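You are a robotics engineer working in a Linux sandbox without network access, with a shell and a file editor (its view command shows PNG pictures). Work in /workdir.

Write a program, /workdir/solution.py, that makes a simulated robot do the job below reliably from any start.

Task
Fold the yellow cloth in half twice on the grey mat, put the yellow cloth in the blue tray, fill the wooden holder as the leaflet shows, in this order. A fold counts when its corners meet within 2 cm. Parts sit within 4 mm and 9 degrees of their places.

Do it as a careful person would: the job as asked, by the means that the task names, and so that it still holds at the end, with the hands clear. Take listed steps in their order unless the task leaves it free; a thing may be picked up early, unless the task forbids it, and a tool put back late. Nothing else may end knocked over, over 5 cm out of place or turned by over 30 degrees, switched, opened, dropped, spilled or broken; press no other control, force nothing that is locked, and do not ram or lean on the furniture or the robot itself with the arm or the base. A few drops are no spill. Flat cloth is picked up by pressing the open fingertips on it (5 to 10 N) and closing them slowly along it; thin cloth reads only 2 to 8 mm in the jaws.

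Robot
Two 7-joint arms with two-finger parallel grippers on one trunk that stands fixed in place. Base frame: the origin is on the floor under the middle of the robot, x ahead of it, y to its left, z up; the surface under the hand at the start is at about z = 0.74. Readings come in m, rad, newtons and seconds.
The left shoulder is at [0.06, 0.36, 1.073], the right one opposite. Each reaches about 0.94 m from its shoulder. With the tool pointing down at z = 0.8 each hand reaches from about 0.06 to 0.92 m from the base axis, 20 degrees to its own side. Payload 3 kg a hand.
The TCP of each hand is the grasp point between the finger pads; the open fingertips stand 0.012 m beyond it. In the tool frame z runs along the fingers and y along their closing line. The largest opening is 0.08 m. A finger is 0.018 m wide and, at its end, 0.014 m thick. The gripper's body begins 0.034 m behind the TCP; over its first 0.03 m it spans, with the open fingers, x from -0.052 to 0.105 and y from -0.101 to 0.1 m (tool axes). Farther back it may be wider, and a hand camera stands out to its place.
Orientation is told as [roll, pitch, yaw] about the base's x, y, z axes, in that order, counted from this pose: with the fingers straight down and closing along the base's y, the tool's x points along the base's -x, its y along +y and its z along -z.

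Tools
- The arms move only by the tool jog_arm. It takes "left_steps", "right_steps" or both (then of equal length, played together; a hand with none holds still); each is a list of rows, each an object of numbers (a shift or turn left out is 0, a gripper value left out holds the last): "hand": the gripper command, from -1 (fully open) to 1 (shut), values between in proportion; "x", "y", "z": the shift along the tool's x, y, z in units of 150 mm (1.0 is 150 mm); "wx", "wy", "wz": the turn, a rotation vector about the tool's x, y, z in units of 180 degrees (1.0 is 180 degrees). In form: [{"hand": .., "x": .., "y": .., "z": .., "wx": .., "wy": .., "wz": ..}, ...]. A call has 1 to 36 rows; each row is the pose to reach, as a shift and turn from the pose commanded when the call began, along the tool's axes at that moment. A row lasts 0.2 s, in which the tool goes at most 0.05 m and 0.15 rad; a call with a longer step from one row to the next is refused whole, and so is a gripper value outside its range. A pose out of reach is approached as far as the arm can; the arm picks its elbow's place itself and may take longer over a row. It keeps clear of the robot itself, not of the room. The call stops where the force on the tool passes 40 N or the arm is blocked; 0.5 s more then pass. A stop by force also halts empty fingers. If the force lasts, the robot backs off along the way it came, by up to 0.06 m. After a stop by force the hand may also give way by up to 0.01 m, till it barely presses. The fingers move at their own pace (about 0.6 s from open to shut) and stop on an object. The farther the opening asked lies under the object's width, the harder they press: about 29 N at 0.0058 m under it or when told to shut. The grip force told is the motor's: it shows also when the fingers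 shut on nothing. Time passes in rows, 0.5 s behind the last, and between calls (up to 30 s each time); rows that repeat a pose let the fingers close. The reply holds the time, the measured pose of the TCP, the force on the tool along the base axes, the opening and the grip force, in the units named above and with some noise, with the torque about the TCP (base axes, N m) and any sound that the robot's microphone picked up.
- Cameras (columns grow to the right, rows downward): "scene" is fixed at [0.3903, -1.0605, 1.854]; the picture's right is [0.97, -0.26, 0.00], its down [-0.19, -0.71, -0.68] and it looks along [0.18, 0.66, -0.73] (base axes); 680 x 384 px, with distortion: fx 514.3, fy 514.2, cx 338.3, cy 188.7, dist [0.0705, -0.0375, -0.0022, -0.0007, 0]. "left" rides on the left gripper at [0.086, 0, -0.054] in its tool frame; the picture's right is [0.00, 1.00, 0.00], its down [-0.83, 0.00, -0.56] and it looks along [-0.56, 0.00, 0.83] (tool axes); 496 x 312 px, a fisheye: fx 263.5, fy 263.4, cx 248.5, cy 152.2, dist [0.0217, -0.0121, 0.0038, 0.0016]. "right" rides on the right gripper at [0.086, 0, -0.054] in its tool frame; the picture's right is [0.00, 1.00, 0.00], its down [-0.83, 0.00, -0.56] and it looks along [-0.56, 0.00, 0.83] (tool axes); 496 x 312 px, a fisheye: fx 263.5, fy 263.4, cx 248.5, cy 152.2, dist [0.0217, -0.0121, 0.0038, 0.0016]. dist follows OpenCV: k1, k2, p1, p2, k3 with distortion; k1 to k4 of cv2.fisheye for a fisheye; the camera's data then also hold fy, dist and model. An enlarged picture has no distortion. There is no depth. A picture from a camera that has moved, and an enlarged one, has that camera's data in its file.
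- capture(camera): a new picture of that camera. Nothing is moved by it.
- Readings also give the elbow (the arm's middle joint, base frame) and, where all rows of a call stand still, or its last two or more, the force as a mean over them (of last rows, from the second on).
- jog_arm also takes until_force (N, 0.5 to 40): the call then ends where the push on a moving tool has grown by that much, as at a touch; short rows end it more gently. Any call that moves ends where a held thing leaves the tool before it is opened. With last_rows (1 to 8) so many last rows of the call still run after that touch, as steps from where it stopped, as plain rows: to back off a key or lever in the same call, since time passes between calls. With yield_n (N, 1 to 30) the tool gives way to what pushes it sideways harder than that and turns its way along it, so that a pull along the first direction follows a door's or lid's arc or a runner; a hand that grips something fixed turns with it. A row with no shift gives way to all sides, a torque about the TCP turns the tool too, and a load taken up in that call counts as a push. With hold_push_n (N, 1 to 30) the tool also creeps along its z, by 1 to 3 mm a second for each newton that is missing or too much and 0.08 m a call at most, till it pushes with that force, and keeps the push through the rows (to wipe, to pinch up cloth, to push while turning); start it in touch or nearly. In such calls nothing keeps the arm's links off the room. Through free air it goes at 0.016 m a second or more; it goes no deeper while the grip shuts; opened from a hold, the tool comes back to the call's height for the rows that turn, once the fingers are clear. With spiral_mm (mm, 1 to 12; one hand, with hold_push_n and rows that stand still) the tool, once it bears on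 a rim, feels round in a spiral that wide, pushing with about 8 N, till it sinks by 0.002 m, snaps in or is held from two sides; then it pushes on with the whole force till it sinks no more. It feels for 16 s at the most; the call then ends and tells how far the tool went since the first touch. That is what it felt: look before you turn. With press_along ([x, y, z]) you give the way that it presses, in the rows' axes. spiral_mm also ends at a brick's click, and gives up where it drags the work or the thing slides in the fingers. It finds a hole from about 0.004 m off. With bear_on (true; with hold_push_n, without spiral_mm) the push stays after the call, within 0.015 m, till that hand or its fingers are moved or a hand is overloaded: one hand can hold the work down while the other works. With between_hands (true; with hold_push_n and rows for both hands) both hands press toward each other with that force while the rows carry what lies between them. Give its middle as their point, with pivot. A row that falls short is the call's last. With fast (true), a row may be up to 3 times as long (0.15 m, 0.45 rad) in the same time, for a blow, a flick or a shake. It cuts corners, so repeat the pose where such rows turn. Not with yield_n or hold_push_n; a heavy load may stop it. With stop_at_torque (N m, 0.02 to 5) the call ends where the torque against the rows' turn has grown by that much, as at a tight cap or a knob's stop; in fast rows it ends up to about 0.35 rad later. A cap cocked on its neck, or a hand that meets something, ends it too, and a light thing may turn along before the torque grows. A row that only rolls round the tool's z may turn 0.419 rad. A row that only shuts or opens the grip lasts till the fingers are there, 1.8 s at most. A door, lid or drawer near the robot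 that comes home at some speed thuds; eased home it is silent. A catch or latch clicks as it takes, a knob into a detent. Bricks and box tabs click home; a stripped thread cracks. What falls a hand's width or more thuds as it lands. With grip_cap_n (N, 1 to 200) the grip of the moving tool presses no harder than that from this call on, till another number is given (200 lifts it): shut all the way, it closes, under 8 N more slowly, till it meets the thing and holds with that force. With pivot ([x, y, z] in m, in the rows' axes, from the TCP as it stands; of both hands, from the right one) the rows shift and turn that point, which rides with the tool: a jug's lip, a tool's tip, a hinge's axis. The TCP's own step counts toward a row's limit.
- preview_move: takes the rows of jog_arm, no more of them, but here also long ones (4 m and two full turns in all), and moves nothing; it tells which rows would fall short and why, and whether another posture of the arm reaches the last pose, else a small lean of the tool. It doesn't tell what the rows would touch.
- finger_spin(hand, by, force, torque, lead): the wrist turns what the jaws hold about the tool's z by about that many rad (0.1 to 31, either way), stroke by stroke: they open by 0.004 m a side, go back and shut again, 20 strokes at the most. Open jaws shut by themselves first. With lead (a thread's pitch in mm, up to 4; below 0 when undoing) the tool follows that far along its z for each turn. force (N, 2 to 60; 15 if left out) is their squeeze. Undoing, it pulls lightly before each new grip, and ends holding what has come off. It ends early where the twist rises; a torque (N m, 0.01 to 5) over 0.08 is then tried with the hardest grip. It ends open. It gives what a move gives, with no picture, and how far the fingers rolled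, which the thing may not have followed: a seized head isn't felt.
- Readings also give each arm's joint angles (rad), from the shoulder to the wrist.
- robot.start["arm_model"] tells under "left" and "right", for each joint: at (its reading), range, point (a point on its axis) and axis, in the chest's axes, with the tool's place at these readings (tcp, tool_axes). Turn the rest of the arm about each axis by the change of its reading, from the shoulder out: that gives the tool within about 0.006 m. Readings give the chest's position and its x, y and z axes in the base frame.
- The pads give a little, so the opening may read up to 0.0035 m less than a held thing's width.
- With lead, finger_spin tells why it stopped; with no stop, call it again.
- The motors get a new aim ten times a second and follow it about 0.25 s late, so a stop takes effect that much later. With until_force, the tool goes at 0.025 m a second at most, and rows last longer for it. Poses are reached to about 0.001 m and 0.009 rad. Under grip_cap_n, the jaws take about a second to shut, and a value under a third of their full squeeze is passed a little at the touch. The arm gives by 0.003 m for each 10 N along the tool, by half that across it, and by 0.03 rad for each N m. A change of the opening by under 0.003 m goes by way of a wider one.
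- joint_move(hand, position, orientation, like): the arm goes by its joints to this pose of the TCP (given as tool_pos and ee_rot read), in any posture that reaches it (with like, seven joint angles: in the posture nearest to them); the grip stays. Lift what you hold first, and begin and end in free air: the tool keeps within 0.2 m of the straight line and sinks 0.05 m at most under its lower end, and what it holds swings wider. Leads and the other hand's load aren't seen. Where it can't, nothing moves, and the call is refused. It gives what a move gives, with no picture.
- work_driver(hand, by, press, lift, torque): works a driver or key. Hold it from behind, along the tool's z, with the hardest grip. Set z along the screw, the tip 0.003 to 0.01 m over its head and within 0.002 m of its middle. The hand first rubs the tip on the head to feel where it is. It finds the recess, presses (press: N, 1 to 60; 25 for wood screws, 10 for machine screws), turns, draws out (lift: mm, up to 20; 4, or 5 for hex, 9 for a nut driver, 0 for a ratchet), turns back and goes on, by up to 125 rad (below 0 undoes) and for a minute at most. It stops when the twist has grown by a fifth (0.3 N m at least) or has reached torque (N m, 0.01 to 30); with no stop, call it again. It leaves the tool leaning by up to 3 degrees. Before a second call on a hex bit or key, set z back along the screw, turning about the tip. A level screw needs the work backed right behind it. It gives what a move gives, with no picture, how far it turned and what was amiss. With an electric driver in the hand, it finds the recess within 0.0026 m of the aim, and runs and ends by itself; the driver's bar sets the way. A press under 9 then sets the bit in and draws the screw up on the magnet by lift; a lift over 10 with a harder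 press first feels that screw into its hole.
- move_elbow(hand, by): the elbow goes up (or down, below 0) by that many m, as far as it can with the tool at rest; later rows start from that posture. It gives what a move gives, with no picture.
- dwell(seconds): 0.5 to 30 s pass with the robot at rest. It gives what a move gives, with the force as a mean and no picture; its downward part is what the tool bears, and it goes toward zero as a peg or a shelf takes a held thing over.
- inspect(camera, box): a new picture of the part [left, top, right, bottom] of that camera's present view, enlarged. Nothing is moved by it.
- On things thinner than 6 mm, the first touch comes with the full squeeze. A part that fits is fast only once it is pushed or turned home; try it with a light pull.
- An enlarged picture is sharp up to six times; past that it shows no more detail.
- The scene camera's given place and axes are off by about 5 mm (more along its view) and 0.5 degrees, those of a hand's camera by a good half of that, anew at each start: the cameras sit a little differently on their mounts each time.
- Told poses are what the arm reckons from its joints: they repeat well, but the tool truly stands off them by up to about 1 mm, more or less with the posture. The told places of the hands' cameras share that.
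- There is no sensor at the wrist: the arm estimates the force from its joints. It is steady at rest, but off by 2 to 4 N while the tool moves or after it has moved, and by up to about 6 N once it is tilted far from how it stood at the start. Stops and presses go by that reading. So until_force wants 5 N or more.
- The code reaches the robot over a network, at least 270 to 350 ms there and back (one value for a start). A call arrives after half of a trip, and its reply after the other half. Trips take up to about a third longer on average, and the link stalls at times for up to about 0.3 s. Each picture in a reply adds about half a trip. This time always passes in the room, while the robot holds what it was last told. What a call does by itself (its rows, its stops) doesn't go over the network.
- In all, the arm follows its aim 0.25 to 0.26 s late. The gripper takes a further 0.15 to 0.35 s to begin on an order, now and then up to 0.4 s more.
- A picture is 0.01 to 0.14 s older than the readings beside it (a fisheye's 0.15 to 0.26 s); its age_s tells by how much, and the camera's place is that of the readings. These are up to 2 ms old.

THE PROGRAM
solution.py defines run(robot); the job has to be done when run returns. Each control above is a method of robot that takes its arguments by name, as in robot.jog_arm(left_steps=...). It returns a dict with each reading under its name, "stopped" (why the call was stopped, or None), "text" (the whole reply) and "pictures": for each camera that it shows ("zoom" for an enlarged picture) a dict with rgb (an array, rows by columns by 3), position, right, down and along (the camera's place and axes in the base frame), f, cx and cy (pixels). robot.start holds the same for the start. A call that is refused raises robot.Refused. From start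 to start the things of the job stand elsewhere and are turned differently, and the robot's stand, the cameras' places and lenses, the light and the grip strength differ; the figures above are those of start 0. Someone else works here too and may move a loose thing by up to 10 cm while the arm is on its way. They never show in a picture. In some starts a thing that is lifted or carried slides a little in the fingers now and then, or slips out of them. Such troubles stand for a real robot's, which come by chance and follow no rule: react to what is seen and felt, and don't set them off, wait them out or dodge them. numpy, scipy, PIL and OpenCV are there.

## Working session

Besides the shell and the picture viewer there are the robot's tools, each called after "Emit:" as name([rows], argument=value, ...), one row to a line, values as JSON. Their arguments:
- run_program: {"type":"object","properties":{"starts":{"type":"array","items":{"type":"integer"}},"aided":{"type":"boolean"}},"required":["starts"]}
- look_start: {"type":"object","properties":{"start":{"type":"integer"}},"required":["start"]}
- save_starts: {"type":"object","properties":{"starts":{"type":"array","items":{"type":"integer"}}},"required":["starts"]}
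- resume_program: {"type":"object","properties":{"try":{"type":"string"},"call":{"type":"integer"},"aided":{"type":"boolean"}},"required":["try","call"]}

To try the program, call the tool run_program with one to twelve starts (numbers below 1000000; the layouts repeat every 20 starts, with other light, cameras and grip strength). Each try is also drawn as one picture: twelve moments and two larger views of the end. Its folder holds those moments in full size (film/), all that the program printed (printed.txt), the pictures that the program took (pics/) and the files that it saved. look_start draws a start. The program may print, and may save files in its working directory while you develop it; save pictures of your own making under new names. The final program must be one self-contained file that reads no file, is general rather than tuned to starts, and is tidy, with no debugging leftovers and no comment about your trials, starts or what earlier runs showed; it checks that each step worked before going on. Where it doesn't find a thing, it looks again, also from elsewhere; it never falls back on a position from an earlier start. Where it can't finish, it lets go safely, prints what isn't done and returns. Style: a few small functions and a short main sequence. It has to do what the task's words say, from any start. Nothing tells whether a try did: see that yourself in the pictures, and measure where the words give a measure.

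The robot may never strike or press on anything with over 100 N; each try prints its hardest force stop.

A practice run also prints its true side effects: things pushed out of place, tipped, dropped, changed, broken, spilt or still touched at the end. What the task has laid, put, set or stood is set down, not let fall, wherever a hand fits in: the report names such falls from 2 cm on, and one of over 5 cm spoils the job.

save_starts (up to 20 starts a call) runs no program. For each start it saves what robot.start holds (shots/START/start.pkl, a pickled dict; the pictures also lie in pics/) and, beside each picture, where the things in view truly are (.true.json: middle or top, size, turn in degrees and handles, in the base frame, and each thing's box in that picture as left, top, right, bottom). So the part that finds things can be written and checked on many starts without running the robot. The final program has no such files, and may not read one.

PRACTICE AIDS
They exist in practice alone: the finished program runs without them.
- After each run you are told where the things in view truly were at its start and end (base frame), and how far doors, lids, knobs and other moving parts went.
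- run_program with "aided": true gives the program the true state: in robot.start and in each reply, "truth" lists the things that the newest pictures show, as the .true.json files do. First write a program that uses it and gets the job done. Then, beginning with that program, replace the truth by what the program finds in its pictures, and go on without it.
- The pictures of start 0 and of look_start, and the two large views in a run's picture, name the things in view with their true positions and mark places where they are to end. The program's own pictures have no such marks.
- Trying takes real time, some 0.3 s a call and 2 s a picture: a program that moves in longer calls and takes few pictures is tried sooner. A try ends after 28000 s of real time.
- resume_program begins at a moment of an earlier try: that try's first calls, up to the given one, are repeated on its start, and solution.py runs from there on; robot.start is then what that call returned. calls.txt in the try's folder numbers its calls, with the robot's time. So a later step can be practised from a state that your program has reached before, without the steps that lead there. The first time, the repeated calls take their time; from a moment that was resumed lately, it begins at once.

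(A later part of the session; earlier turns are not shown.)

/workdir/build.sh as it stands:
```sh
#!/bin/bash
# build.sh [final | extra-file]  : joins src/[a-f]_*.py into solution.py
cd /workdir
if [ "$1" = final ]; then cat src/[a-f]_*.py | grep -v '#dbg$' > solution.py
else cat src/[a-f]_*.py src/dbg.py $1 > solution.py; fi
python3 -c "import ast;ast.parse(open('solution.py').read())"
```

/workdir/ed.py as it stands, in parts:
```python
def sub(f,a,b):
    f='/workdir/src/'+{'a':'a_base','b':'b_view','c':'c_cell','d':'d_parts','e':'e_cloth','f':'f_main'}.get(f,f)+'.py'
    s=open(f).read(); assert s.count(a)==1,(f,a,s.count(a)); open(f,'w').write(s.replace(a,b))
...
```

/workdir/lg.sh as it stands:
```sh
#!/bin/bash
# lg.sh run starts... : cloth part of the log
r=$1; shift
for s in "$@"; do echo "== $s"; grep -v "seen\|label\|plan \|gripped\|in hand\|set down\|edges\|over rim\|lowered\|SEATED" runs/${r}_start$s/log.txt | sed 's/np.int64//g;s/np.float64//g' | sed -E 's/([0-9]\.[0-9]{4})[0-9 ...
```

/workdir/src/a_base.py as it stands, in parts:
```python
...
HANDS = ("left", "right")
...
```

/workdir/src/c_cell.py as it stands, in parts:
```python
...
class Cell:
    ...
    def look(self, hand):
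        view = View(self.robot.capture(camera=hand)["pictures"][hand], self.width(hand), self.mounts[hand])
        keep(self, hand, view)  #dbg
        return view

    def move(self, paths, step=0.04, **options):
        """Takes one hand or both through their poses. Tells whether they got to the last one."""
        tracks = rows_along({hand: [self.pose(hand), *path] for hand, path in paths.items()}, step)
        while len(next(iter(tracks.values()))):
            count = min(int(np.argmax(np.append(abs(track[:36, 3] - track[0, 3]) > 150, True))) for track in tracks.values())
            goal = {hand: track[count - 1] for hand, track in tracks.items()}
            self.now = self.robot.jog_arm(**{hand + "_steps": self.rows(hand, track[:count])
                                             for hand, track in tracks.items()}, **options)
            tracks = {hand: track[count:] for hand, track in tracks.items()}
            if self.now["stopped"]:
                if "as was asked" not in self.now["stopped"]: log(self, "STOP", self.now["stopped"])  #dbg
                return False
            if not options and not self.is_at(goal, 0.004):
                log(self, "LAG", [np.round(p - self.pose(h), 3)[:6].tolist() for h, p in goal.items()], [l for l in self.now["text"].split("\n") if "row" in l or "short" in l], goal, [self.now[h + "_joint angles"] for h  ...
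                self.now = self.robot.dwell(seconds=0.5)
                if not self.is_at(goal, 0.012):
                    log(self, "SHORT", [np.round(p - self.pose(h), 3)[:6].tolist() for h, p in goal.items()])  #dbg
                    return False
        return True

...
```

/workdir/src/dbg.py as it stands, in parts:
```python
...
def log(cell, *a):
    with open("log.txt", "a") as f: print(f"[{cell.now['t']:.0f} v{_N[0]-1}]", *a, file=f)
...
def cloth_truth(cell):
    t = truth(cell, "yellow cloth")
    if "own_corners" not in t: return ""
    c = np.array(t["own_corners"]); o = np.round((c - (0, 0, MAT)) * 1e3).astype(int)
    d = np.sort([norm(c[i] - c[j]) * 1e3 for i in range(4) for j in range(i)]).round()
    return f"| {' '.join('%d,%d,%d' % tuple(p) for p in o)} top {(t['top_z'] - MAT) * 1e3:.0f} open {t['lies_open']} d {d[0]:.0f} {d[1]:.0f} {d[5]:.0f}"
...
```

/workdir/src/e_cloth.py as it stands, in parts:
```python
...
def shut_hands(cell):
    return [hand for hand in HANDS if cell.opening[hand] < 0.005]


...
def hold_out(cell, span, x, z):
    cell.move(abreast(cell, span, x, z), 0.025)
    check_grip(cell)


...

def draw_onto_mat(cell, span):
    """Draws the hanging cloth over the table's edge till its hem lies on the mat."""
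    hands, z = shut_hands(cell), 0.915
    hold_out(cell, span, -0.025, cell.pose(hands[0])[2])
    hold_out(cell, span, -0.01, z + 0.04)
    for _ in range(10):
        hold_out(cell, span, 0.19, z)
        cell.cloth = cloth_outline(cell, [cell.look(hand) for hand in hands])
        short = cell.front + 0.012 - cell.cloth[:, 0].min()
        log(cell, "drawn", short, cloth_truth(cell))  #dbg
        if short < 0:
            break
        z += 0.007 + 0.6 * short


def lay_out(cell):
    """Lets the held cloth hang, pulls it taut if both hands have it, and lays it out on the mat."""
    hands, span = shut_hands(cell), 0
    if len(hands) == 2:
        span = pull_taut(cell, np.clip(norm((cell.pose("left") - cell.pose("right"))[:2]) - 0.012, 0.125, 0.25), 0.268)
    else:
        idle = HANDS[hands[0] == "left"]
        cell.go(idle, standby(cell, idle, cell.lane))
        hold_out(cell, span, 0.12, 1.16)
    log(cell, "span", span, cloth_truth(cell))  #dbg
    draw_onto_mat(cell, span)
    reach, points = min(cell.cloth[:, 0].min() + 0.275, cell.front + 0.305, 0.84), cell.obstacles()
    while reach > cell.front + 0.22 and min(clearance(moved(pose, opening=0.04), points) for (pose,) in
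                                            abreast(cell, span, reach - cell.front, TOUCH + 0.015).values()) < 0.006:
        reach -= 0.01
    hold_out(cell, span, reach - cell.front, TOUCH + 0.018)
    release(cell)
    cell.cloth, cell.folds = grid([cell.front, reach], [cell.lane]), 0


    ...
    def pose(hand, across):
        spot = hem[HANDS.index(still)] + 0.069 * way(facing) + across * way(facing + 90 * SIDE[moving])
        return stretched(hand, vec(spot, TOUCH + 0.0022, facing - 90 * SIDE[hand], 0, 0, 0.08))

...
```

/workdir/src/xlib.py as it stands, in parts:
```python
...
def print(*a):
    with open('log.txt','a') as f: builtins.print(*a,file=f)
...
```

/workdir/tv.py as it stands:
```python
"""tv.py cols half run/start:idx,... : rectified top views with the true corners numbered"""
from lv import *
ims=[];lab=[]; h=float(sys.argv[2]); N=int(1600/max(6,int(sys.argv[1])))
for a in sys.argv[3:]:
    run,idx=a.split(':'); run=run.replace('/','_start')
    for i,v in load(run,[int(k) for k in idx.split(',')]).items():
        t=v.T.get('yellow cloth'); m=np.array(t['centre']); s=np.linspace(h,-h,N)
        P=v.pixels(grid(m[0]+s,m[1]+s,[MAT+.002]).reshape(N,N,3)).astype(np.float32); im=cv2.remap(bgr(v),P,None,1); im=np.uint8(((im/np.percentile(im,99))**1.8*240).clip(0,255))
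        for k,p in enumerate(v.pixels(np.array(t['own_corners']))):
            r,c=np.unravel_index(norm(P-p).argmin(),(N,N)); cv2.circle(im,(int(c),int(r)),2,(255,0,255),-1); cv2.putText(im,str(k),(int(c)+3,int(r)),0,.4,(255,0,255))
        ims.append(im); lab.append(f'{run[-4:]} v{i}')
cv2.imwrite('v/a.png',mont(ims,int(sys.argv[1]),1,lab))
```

View /workdir/v/a.png

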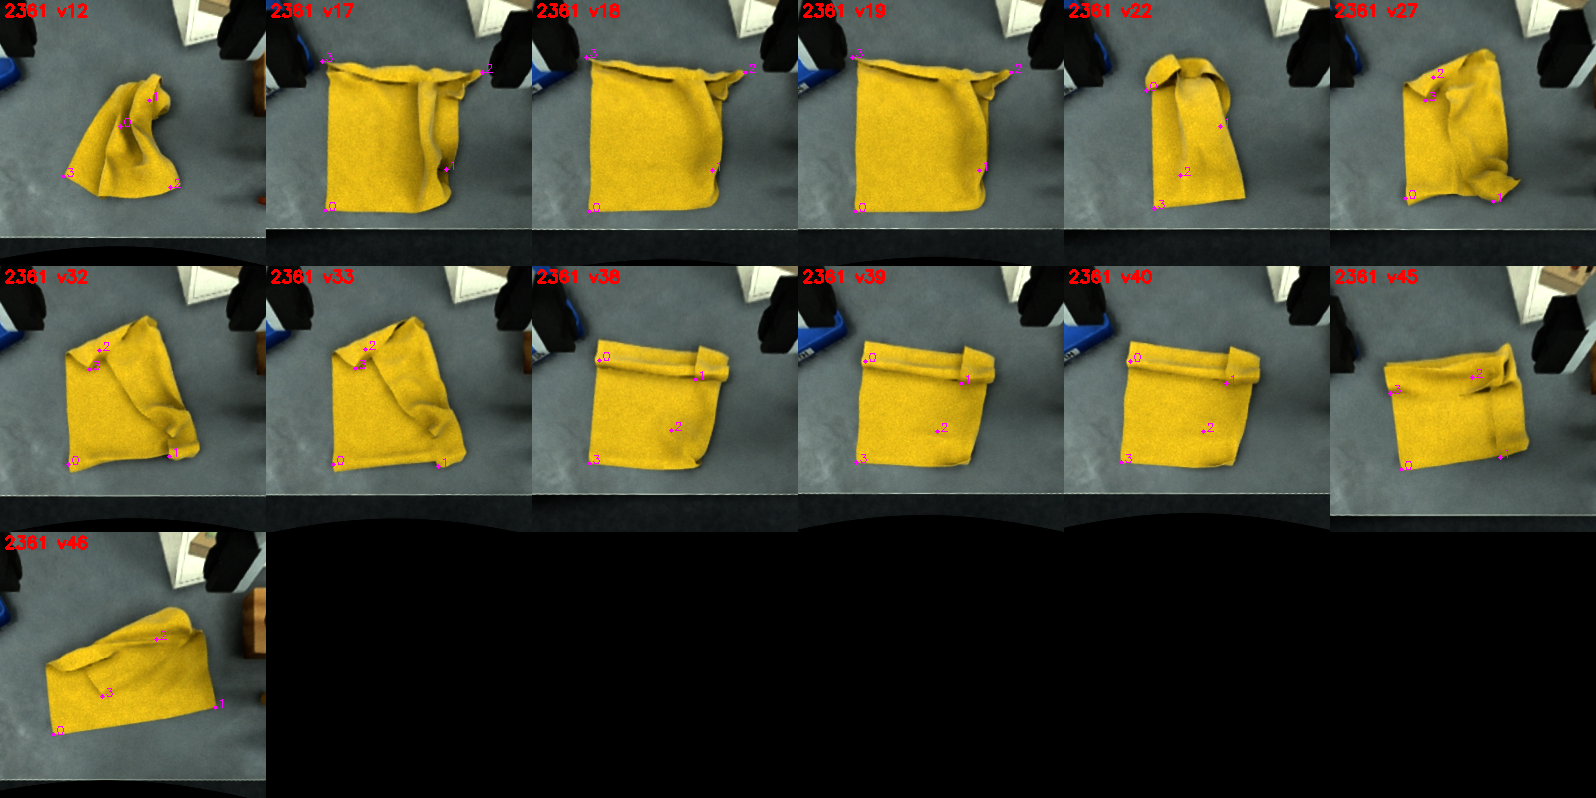

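```bash
cd /workdir; W=230 ./lg.sh 049 2370 | grep -v "pull\|drawn" | head -90; python3 tv.py 6 0.24 049/2370:9,14,20,25,27,44,49,50,51,54,55,56,61
```

```text
== 2370
[1 v-1] VAR {'flip': 0, 'steps': 14}
[58 v8] edge felt 0.3780 0.0020
[65 v9] LOOK [0.23  0.184] 0.0273 | 543,35,1 598,2,1 456,-66,1 435,106,1 top 56 open 0.31 d 64 129 193
[65 v9] STEP spread
[82 v11] PINCH [0.0025, 0.0023] | 543,36,1 598,2,1 479,-90,41 461,107,39 top 59 open 0.28 d 65 115 198
[110 v11] span 0.2289 | 496,187,72 576,16,102 506,-64,339 520,226,339 top 359 open 0.12 d 191 260 367
[131 v14] LOOK [0.301 0.285] 0.0645 | 418,192,1 461,45,1 683,-63,17 699,225,16 top 27 open 0.71 d 153 247 368
[131 v14] STEP sweep
[142 v14] STOP stopped in row 5 (left hand): the force on the tool passed its limit at 40 N (the readings are from after the stop); the commanded pose is now the measured one
[149 v14] swept 0.3 [1.6, -0.4, -1.6]
[155 v14] UNWIND left [-1.312, -0.33, 1.759, 2.061, 0.44, 1.306, 0.234]
[159 v14] UNWOUND [0.159, 0.077, 0.379, 2.082, 0.113, 1.218, 0.487]
[159 v15] LOOK [0.277 0.239] 0.048 | 464,89,1 496,-43,1 724,-78,3 650,131,16 top 39 open 0.55 d 136 191 309
[162 v16] LOOK [0.275 0.233] 0.0498 | 464,89,1 496,-43,1 724,-78,3 650,131,16 top 39 open 0.55 d 136 191 309
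[201 v20] LOOK [0.275 0.233] 0.0498 | 464,89,1 496,-43,1 724,-78,3 650,131,16 top 39 open 0.55 d 136 191 309
[201 v20] STEP spread
[219 v22] LAG [[0.0, 0.0, 0.004, 0.115, 0.193, 0.141], [-0.0, 0.001, 0.003, 0.058, 0.025, 0.128]] [] {'left': array([   0.6512,    0.096 ,    0.7948, -128.5517,   -1.1587,   -2.74  ,    0.    ]), 'right': array([ 0.5004, -0.0895, 
[220 v22] PINCH [0.0019, 0.0021] | 438,52,1 485,-59,5 725,-78,2 656,117,56 top 56 open 0.54 d 121 214 315
[234 v22] span 0.268 | 503,11,186 530,-110,286 562,97,113 507,242,350 top 350 open 0.17 d 127 159 359
[259 v25] LOOK [0.247 0.313] 0.0484 | 544,12,3 658,-98,3 465,111,1 689,243,32 top 32 open 0.58 d 127 158 344
[259 v25] STEP sweep
[275 v25] swept 0.3 [0.0, 0.8, 5.8]
[276 v25] LAG [[0.001, 0.0, 0.004, -0.0, 0.096, 0.062], [-0.0, -0.0, 0.001, 0.0, 0.11, -0.065]] [] {'left': array([  0.5366,   0.13  ,   0.812 , -57.1812,   0.    ,   0.    ,   0.08  ]), 'right': array([  0.6868,  -0.1055,   0.812
[282 v26] LOOK [0.189 0.305] 0.0429 | 624,-125,8 656,-93,2 463,107,1 596,147,38 top 38 open 0.52 d 46 144 282
[285 v27] LOOK [0.19  0.307] 0.0447 | 624,-125,8 656,-93,2 463,107,1 596,147,38 top 38 open 0.52 d 46 144 282
[285 v27] STEP fold_once
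[310 v29] pressed [(0.004), (0.004)] [-0.309, 0.429, 0.545, 2.616, -0.501, 0.393, -0.864]
[312 v31] slid -0.0225 | 363,-45,12 405,-38,1 372,234,-12 505,189,37 top 37 open 0.51 d 44 149 280
[320 v33] joints [[-2.347, 0.216], [-1.094, -0.318]] [(-0.0015), (-0.01)] | 363,-45,12 405,-38,1 372,234,-12 505,189,37 top 37 open 0.51 d 44 149 280
[328 v35] SCOOP [0.0021, 0.0019] | 375,-42,35 405,-38,1 381,217,45 499,190,37 top 45 open 0.48 d 46 121 263
[338 v37] joints [[-2.356, 0.222], [-1.063, -0.29]] [(-0.005), (-0.001)] | 361,-42,20 405,-38,1 366,227,-12 500,191,36 top 36 open 0.5 d 48 147 272
[346 v39] SCOOP [0.0021, 0.0034] | 377,-24,45 399,-46,1 386,229,21 500,191,36 top 45 open 0.48 d 54 121 276
[362 v41] TROUBLE a corner of the cloth does not lie flat
[371 v41] span 0.268 | 527,-27,363 514,-48,315 520,229,338 523,94,113 top 363 open 0.19 d 54 247 278
[392 v44] LOOK [0.203 0.296] 0.0387 | 731,-41,3 670,-48,7 687,231,11 505,78,16 top 31 open 0.46 d 62 208 280
[392 v44] STEP spread
[410 v46] LAG [[0.0, 0.001, 0.005, -0.056, 0.159, -0.014], [0.0, 0.002, 0.004, 0.001, 0.096, 0.154]] [] {'left': array([   0.6869,    0.1938,    0.7941, -140.4113,   -1.4032,   -2.3491,    0.    ]), 'right': array([ 0.5416,  0.074
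[412 v46] PINCH [0.0038, 0.0021] | 732,-39,2 689,-38,31 697,201,56 537,69,63 top 63 open 0.44 d 52 189 248
[430 v46] span 0.2311 | 522,-36,70 506,198,93 520,223,356 519,-34,363 top 363 open 0.11 d 236 257 386
[451 v49] LOOK [0.271 0.297] 0.0711 | 417,-35,6 445,198,4 721,214,2 713,-40,1 top 26 open 0.81 d 235 254 393
[451 v49] STEP sweep
[469 v49] swept 0.3 [0.8, -0.9, 3.1]
[476 v50] LOOK [0.271 0.297] 0.0718 | 417,-38,3 444,198,2 722,210,2 714,-41,1 top 26 open 0.82 d 238 251 393
[476 v50] STEP sweep
[485 v50] LAG [[0.0, 0.001, -0.019, 0.055, 0.171, -0.017], [0.0, -0.001, -0.0, 0.021, -0.057, 0.006]] ['right hand out of reach, approached as far as the arm can: row 19 (row 19: the arm would meet the other arm; short by 0.02 m a
[486 v50] SHORT [[0.0, 0.001, -0.019, 0.055, 0.171, -0.017], [0.0, -0.001, -0.001, 0.021, -0.057, 0.006]]
[486 v50] TROUBLE a hand did not get to where it was sent
[496 v50] UNWIND left [-1.71, -0.096, 2.211, 2.096, 0.209, 1.227, 0.398]
[500 v50] UNWOUND [0.099, 0.063, 0.429, 2.1, 0.106, 1.213, 0.476]
[500 v51] LOOK [0.272 0.296] 0.0719 | 417,-38,3 444,198,2 722,210,2 714,-41,1 top 26 open 0.82 d 238 251 393
[500 v51] STEP spread
[514 v53] STOP stopped in row 7 (left hand): the force on the tool passed its limit at 40 N (the readings are from after the stop); the commanded pose is now the measured one
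[514 v53] TROUBLE the pinch was stopped
[534 v54] LOOK [0.276 0.261] 0.0567 | 520,-41,2 473,182,1 723,211,1 714,-41,1 top 30 open 0.65 d 194 228 328
[534 v54] STEP sweep
[550 v54] swept 0.3 [-0.9, 2.7, 12.1]
[552 v54] LAG [[0.001, 0.001, 0.005, -0.0, 0.136, -0.088], [-0.001, 0.0, 0.0, 0.0, 0.0, 0.0]] [] {'left': array([  0.5402,   0.2049,   0.812 , -77.9796,   0.0239,  -0.1121,   0.08  ]), 'right': array([  0.597 ,  -0.0693,   0.812 ,
[558 v55] LOOK [0.282 0.272] 0.0622 | 499,-51,1 461,181,1 720,219,1 716,-54,1 top 23 open 0.72 d 217 235 349
[558 v55] STEP sweep
[572 v55] swept 0.28 [-2.3, -2.1, 10.4]
[574 v55] LAG [[-0.001, 0.0, 0.001, 0.0, 0.0, 0.0], [0.0, 0.001, 0.005, 0.171, -0.443, -0.131]] [] {'left': array([  0.5225,   0.237 ,   0.812 , -80.6152,  -0.1131,  -0.0187,   0.08  ]), 'right': array([ 0.564 , -0.0192,  0.812 , 
[580 v56] LOOK [0.282 0.266] 0.062 | 489,-46,2 469,186,1 721,219,1 716,-53,1 top 28 open 0.72 d 227 233 352
[580 v56] STEP spread
[597 v58] PINCH [0.004, 0.0078] | 516,-42,39 491,193,35 721,219,1 715,-53,1 top 52 open 0.66 d 203 234 334
[608 v58] span 0.2349 | 519,-44,338 514,203,332 516,220,74 518,-47,78 top 351 open 0.08 d 247 259 373
[629 v61] LOOK [0.28  0.303] 0.0753 | 691,-41,18 673,213,10 441,231,18 447,-52,1 top 29 open 0.86 d 233 245 369
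[629 v61] STEP sweep
[646 v61] swept 0.3 [1.1, 0.4, 0.5]
```

View /workdir/v/a.png

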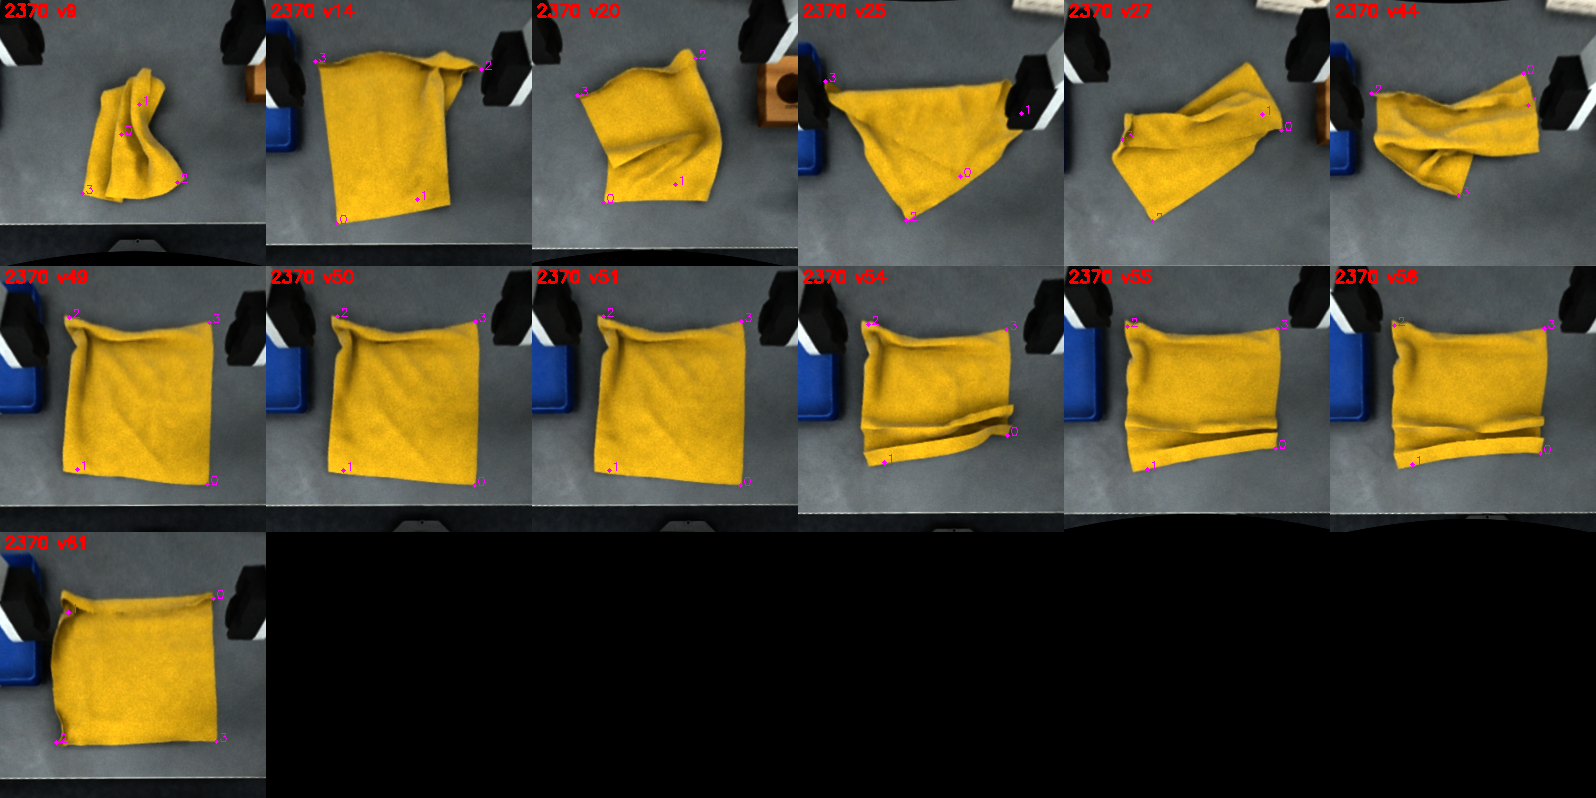

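```bash
cd /workdir && cat pl.sh; ./pl.sh 049 2370 131 152 | cut -c1-260; echo; ./pl.sh 049 2370 503 520 | cut -c1-260; echo; ./pl.sh 049 2360 105 120 | cut -c1-260; ls runs/049_start2370; head -c 1500 runs/049_start2370/calls.txt
```

```text
#!/bin/bash
# pl.sh run start from to : parts log, compact
awk -v a=$3 -v b=${4:-99999} '{t=substr($1,2)+0} t>=a && t<=b' runs/$1_start$2/log.txt | sed -E "s/np.float64//g; s/ +/ /g; s/([0-9]\.[0-9]{3})[0-9]+/\1/g; s/([0-9]{2})\.[0-9]+/\1/g; s/, 'foot_top_z.*//; s/\b0\./\./g; s/ \. / 0 /g; s/ \. / 0 /g; s/deburring //; s/dusting //; s/ bottle//; s/finger cot //; s/'//g" | cut -c1-${W:-150}
[131 v14] LOOK [.301 .285] .064 | 418,192,1 461,45,1 683,-63,17 699,225,16 top 27 open .71 d 153 247 368
[131 v14] STEP sweep
[142 v14] STOP stopped in row 5 (left hand): the force on the tool passed its limit at 40 N (the readings are from after the stop); the commanded pose
[149 v14] swept .3 [1.6, -.4, -1.6]

[514 v53] STOP stopped in row 7 (left hand): the force on the tool passed its limit at 40 N (the readings are from after the stop); the commanded pose
[514 v53] TROUBLE the pinch was stopped

[106 v14] PINCH [.0, .002] | 652,119,1 682,60,1 544,28,57 621,210,2 top 60 open .24 d 66 96 205
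[116 v15] STOP stopped in row 12 (left hand): the arm was blocked (arm near the other arm); the commanded pose is now the measured one
[116 v15] TROUBLE the pinch was stopped
calls.txt
film
film.png
log.txt
pics
printed.txt
solution.py
views.pkl
1 1.2 s dwell
2 1.6 s capture
3 2.1 s capture
4 5.4 s jog_arm
5 5.8 s capture
6 6.5 s capture
7 9.0 s jog_arm
8 9.4 s capture
9 10.0 s capture
10 13.2 s jog_arm
11 13.6 s capture
12 14.2 s capture
13 21.7 s jog_arm
14 25.0 s jog_arm
15 25.3 s capture
16 27.9 s jog_arm
17 28.3 s capture
18 30.4 s jog_arm
19 33.4 s jog_arm
20 34.5 s jog_arm
21 36.9 s jog_arm
22 41.7 s jog_arm
23 42.0 s capture
24 43.5 s jog_arm
25 45.9 s jog_arm
26 48.2 s jog_arm
27 50.0 s jog_arm
28 55.5 s jog_arm
29 58.3 s jog_arm
30 59.6 s jog_arm
31 65.2 s jog_arm
32 65.6 s capture
33 70.0 s jog_arm
34 70.4 s capture
35 71.1 s capture
36 73.5 s jog_arm
37 76.1 s jog_arm
38 79.8 s jog_arm
39 81.5 s jog_arm
40 85.0 s jog_arm
41 86.1 s jog_arm
42 87.2 s jog_arm
43 88.3 s jog_arm
44 89.4 s jog_arm
45 90.5 s jog_arm
46 91.7 s jog_arm
47 92.7 s jog_arm
48 93.8 s jog_arm
49 95.0 s jog_arm
50 96.1 s jog_arm
51 97.3 s jog_arm
52 98.4 s jog_arm
53 99.5 s jog_arm
54 100.6 s jog_arm
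55 101.9 s jog_arm
56 103.2 s jog_arm
57 104.2 s jog_arm
58 105.4 s jog_arm
59 106.5 s jog_arm
60 107.6 s jog_arm
61 108.7 s jog_arm
62 109.8 s jog_arm
63 112.2 s jog_arm
64 114.5 s jog_arm
65 117.3 s jog_arm
66 117.7 s capture
67 118.4 s capture
68 121.4 s jog_arm
69 126.2 s jog_arm
70 131.3 s jog_arm
71 131.7 s capture
72 138.1 s jog_arm
73 140.2 s jog_arm
74 142.2 s jog_arm
75 148.7 s jog_arm
76 150.4 s jog_arm
77 155.1 s jog_arm
78 158.8 s joint_move
79 159.2 s capture
80 161.9 s jog_arm
81 162.3 s capture
82 167.0 s jog_arm
83 171.0 s 
```

```bash
cd /workdir && grep -h "passed its limit" -B1 runs/04[2-9]_*/log.txt | cut -c1-150 | head -80; grep -c "passed its limit" runs/04[2-9]_*/log.txt | grep -v ":0"
```

```text
[114 v14] STEP fold
[126 v16] STOP stopped in row 4 (left hand): the force on the tool passed its limit at 40 N (the readings are from after the stop); the commanded pose
--
[128 v18] slid 0.0345 | 414,213,1 455,-74,11 734,-42,16 702,224,16 top 23 open 0.92 d 268 281 409
[136 v18] STOP stopped in row 5 (left hand): the force on the tool passed its limit at 40 N (the readings are from after the stop); the commanded pose
--
[212 v23] STEP spread
[224 v25] STOP stopped in row 6 (left hand): the force on the tool passed its limit at 40 N (the readings are from after the stop); the commanded pose
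--
[131 v14] STEP sweep
[142 v14] STOP stopped in row 5 (left hand): the force on the tool passed its limit at 40 N (the readings are from after the stop); the commanded pose
--
[500 v51] STEP spread
[514 v53] STOP stopped in row 7 (left hand): the force on the tool passed its limit at 40 N (the readings are from after the stop); the commanded pose
runs/042_start2230/log.txt:2
runs/046_start2266/log.txt:1
runs/049_start2370/log.txt:2
```

```bash
cd /workdir && cat x10.py; cat ed.py; cp src/e_cloth.py old_e_cloth_v7.py; cat > p.py <<'EOF'
from ed import *
sub('c','''            self.now = self.robot.jog_arm(''','''            before = self.now  #dbg
            self.now = self.robot.jog_arm(''')
sub('c','''log(self, "STOP", self.now["stopped"])  #dbg''','''log(self, "STOP", self.now["stopped"][:90], options, [(before[h + "_joint angles"], self.now[h + "_joint angles"], before[h + "_tool_pos"], self.now[h + "_tool_pos"], before[h + "_ft_force"], self.now[h + "_ft_force"]) for h in goal])  #dbg''')
sub('e','''def draw_onto_mat(cell, span):
    """Draws the hanging cloth over the table's edge till its hem lies on the mat."""
    hands, z = shut_hands(cell), 0.915
    hold_out(cell, span, -0.025, cell.pose(hands[0])[2])
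    hold_out(cell, span, -0.01, z + 0.04)
''','''def draw_onto_mat(cell, span, *passage):
    """Draws the hanging cloth over the table's edge, by way of these points (x, z), till its hem lies on the mat."""
    hands, z = shut_hands(cell), 0.915
    for point in (-0.025, cell.pose(hands[0])[2]), *passage:
        hold_out(cell, span, *point)
        if len(passage) > 1: cell.look(hands[-1]); log(cell, "pass", point, cloth_truth(cell))  #dbg
''')
sub('e','''    log(cell, "span", span, cloth_truth(cell))  #dbg
    draw_onto_mat(cell, span)
''','''    log(cell, "span", span, cloth_truth(cell))  #dbg
    draw_onto_mat(cell, span, (-0.03, 0.79), (0.08, 0.79), (0.19, 0.8))
''')
sub('e','''    draw_onto_mat(cell, span)
    hem = hem_corners''','''    draw_onto_mat(cell, span, (-0.01, 0.955))
    hem = hem_corners''')
EOF
PYTHONPATH=. python3 p.py
```

```text
def run(robot):
    cell = Cell(robot)
    survey(cell); persist(cell, 14, "lane", clear_lane); feel_edge(cell)
    look_at_cloth(cell); persist(cell, 14, "lane", clear_lane)
    for step in (spread, sweep):
        cell.history.append(step); log(cell, "STEP", step.__name__)
        try: step(cell)
        except Trouble as t: log(cell, "TROUBLE", t); return
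        look_at_cloth(cell)
def sub(f,a,b):
    f='/workdir/src/'+{'a':'a_base','b':'b_view','c':'c_cell','d':'d_parts','e':'e_cloth','f':'f_main'}.get(f,f)+'.py'
    s=open(f).read(); assert s.count(a)==1,(f,a,s.count(a)); open(f,'w').write(s.replace(a,b))
def fun(f,name,new):
    """replace a top-level function"""
    import re
    f='/workdir/src/'+{'a':'a_base','b':'b_view','c':'c_cell','d':'d_parts','e':'e_cloth','f':'f_main'}.get(f,f)+'.py'
    s=open(f).read(); m=re.search(r'^def '+name+r'\(.*?(?=\n\n\n|\n*\Z)',s,re.S|re.M); assert m,name
    open(f,'w').write(s[:m.start()]+new.strip('\n')+s[m.end():] if new.strip() else s[:m.start()]+s[m.end()+3:])
```

```bash
cd /workdir && cat > p.py <<'EOF'
from ed import *
sub('c','''            tracks = {hand: track[count:] for hand, track in tracks.items()}
''','''            tracks = {hand: track[count:] for hand, track in tracks.items()}
            joints_log(self, before, options)  #dbg
''')
EOF
PYTHONPATH=. python3 p.py; cat >> src/dbg.py <<'EOF'
def joints_log(cell, before, options):
    with open("joints.txt", "a") as f: print(f"{before['t']:.1f} {cell.now['t']:.1f}", list(options), *[f"{h[0]} {cell.now[h + '_tool_pos']} {cell.now[h + '_joint angles']} {cell.now[h + '_ft_force']}" for h in HANDS], (cell.now["stopped"] or "")[:60], file=f)
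EOF
./build.sh x10.py
```

```text
(no output)
```

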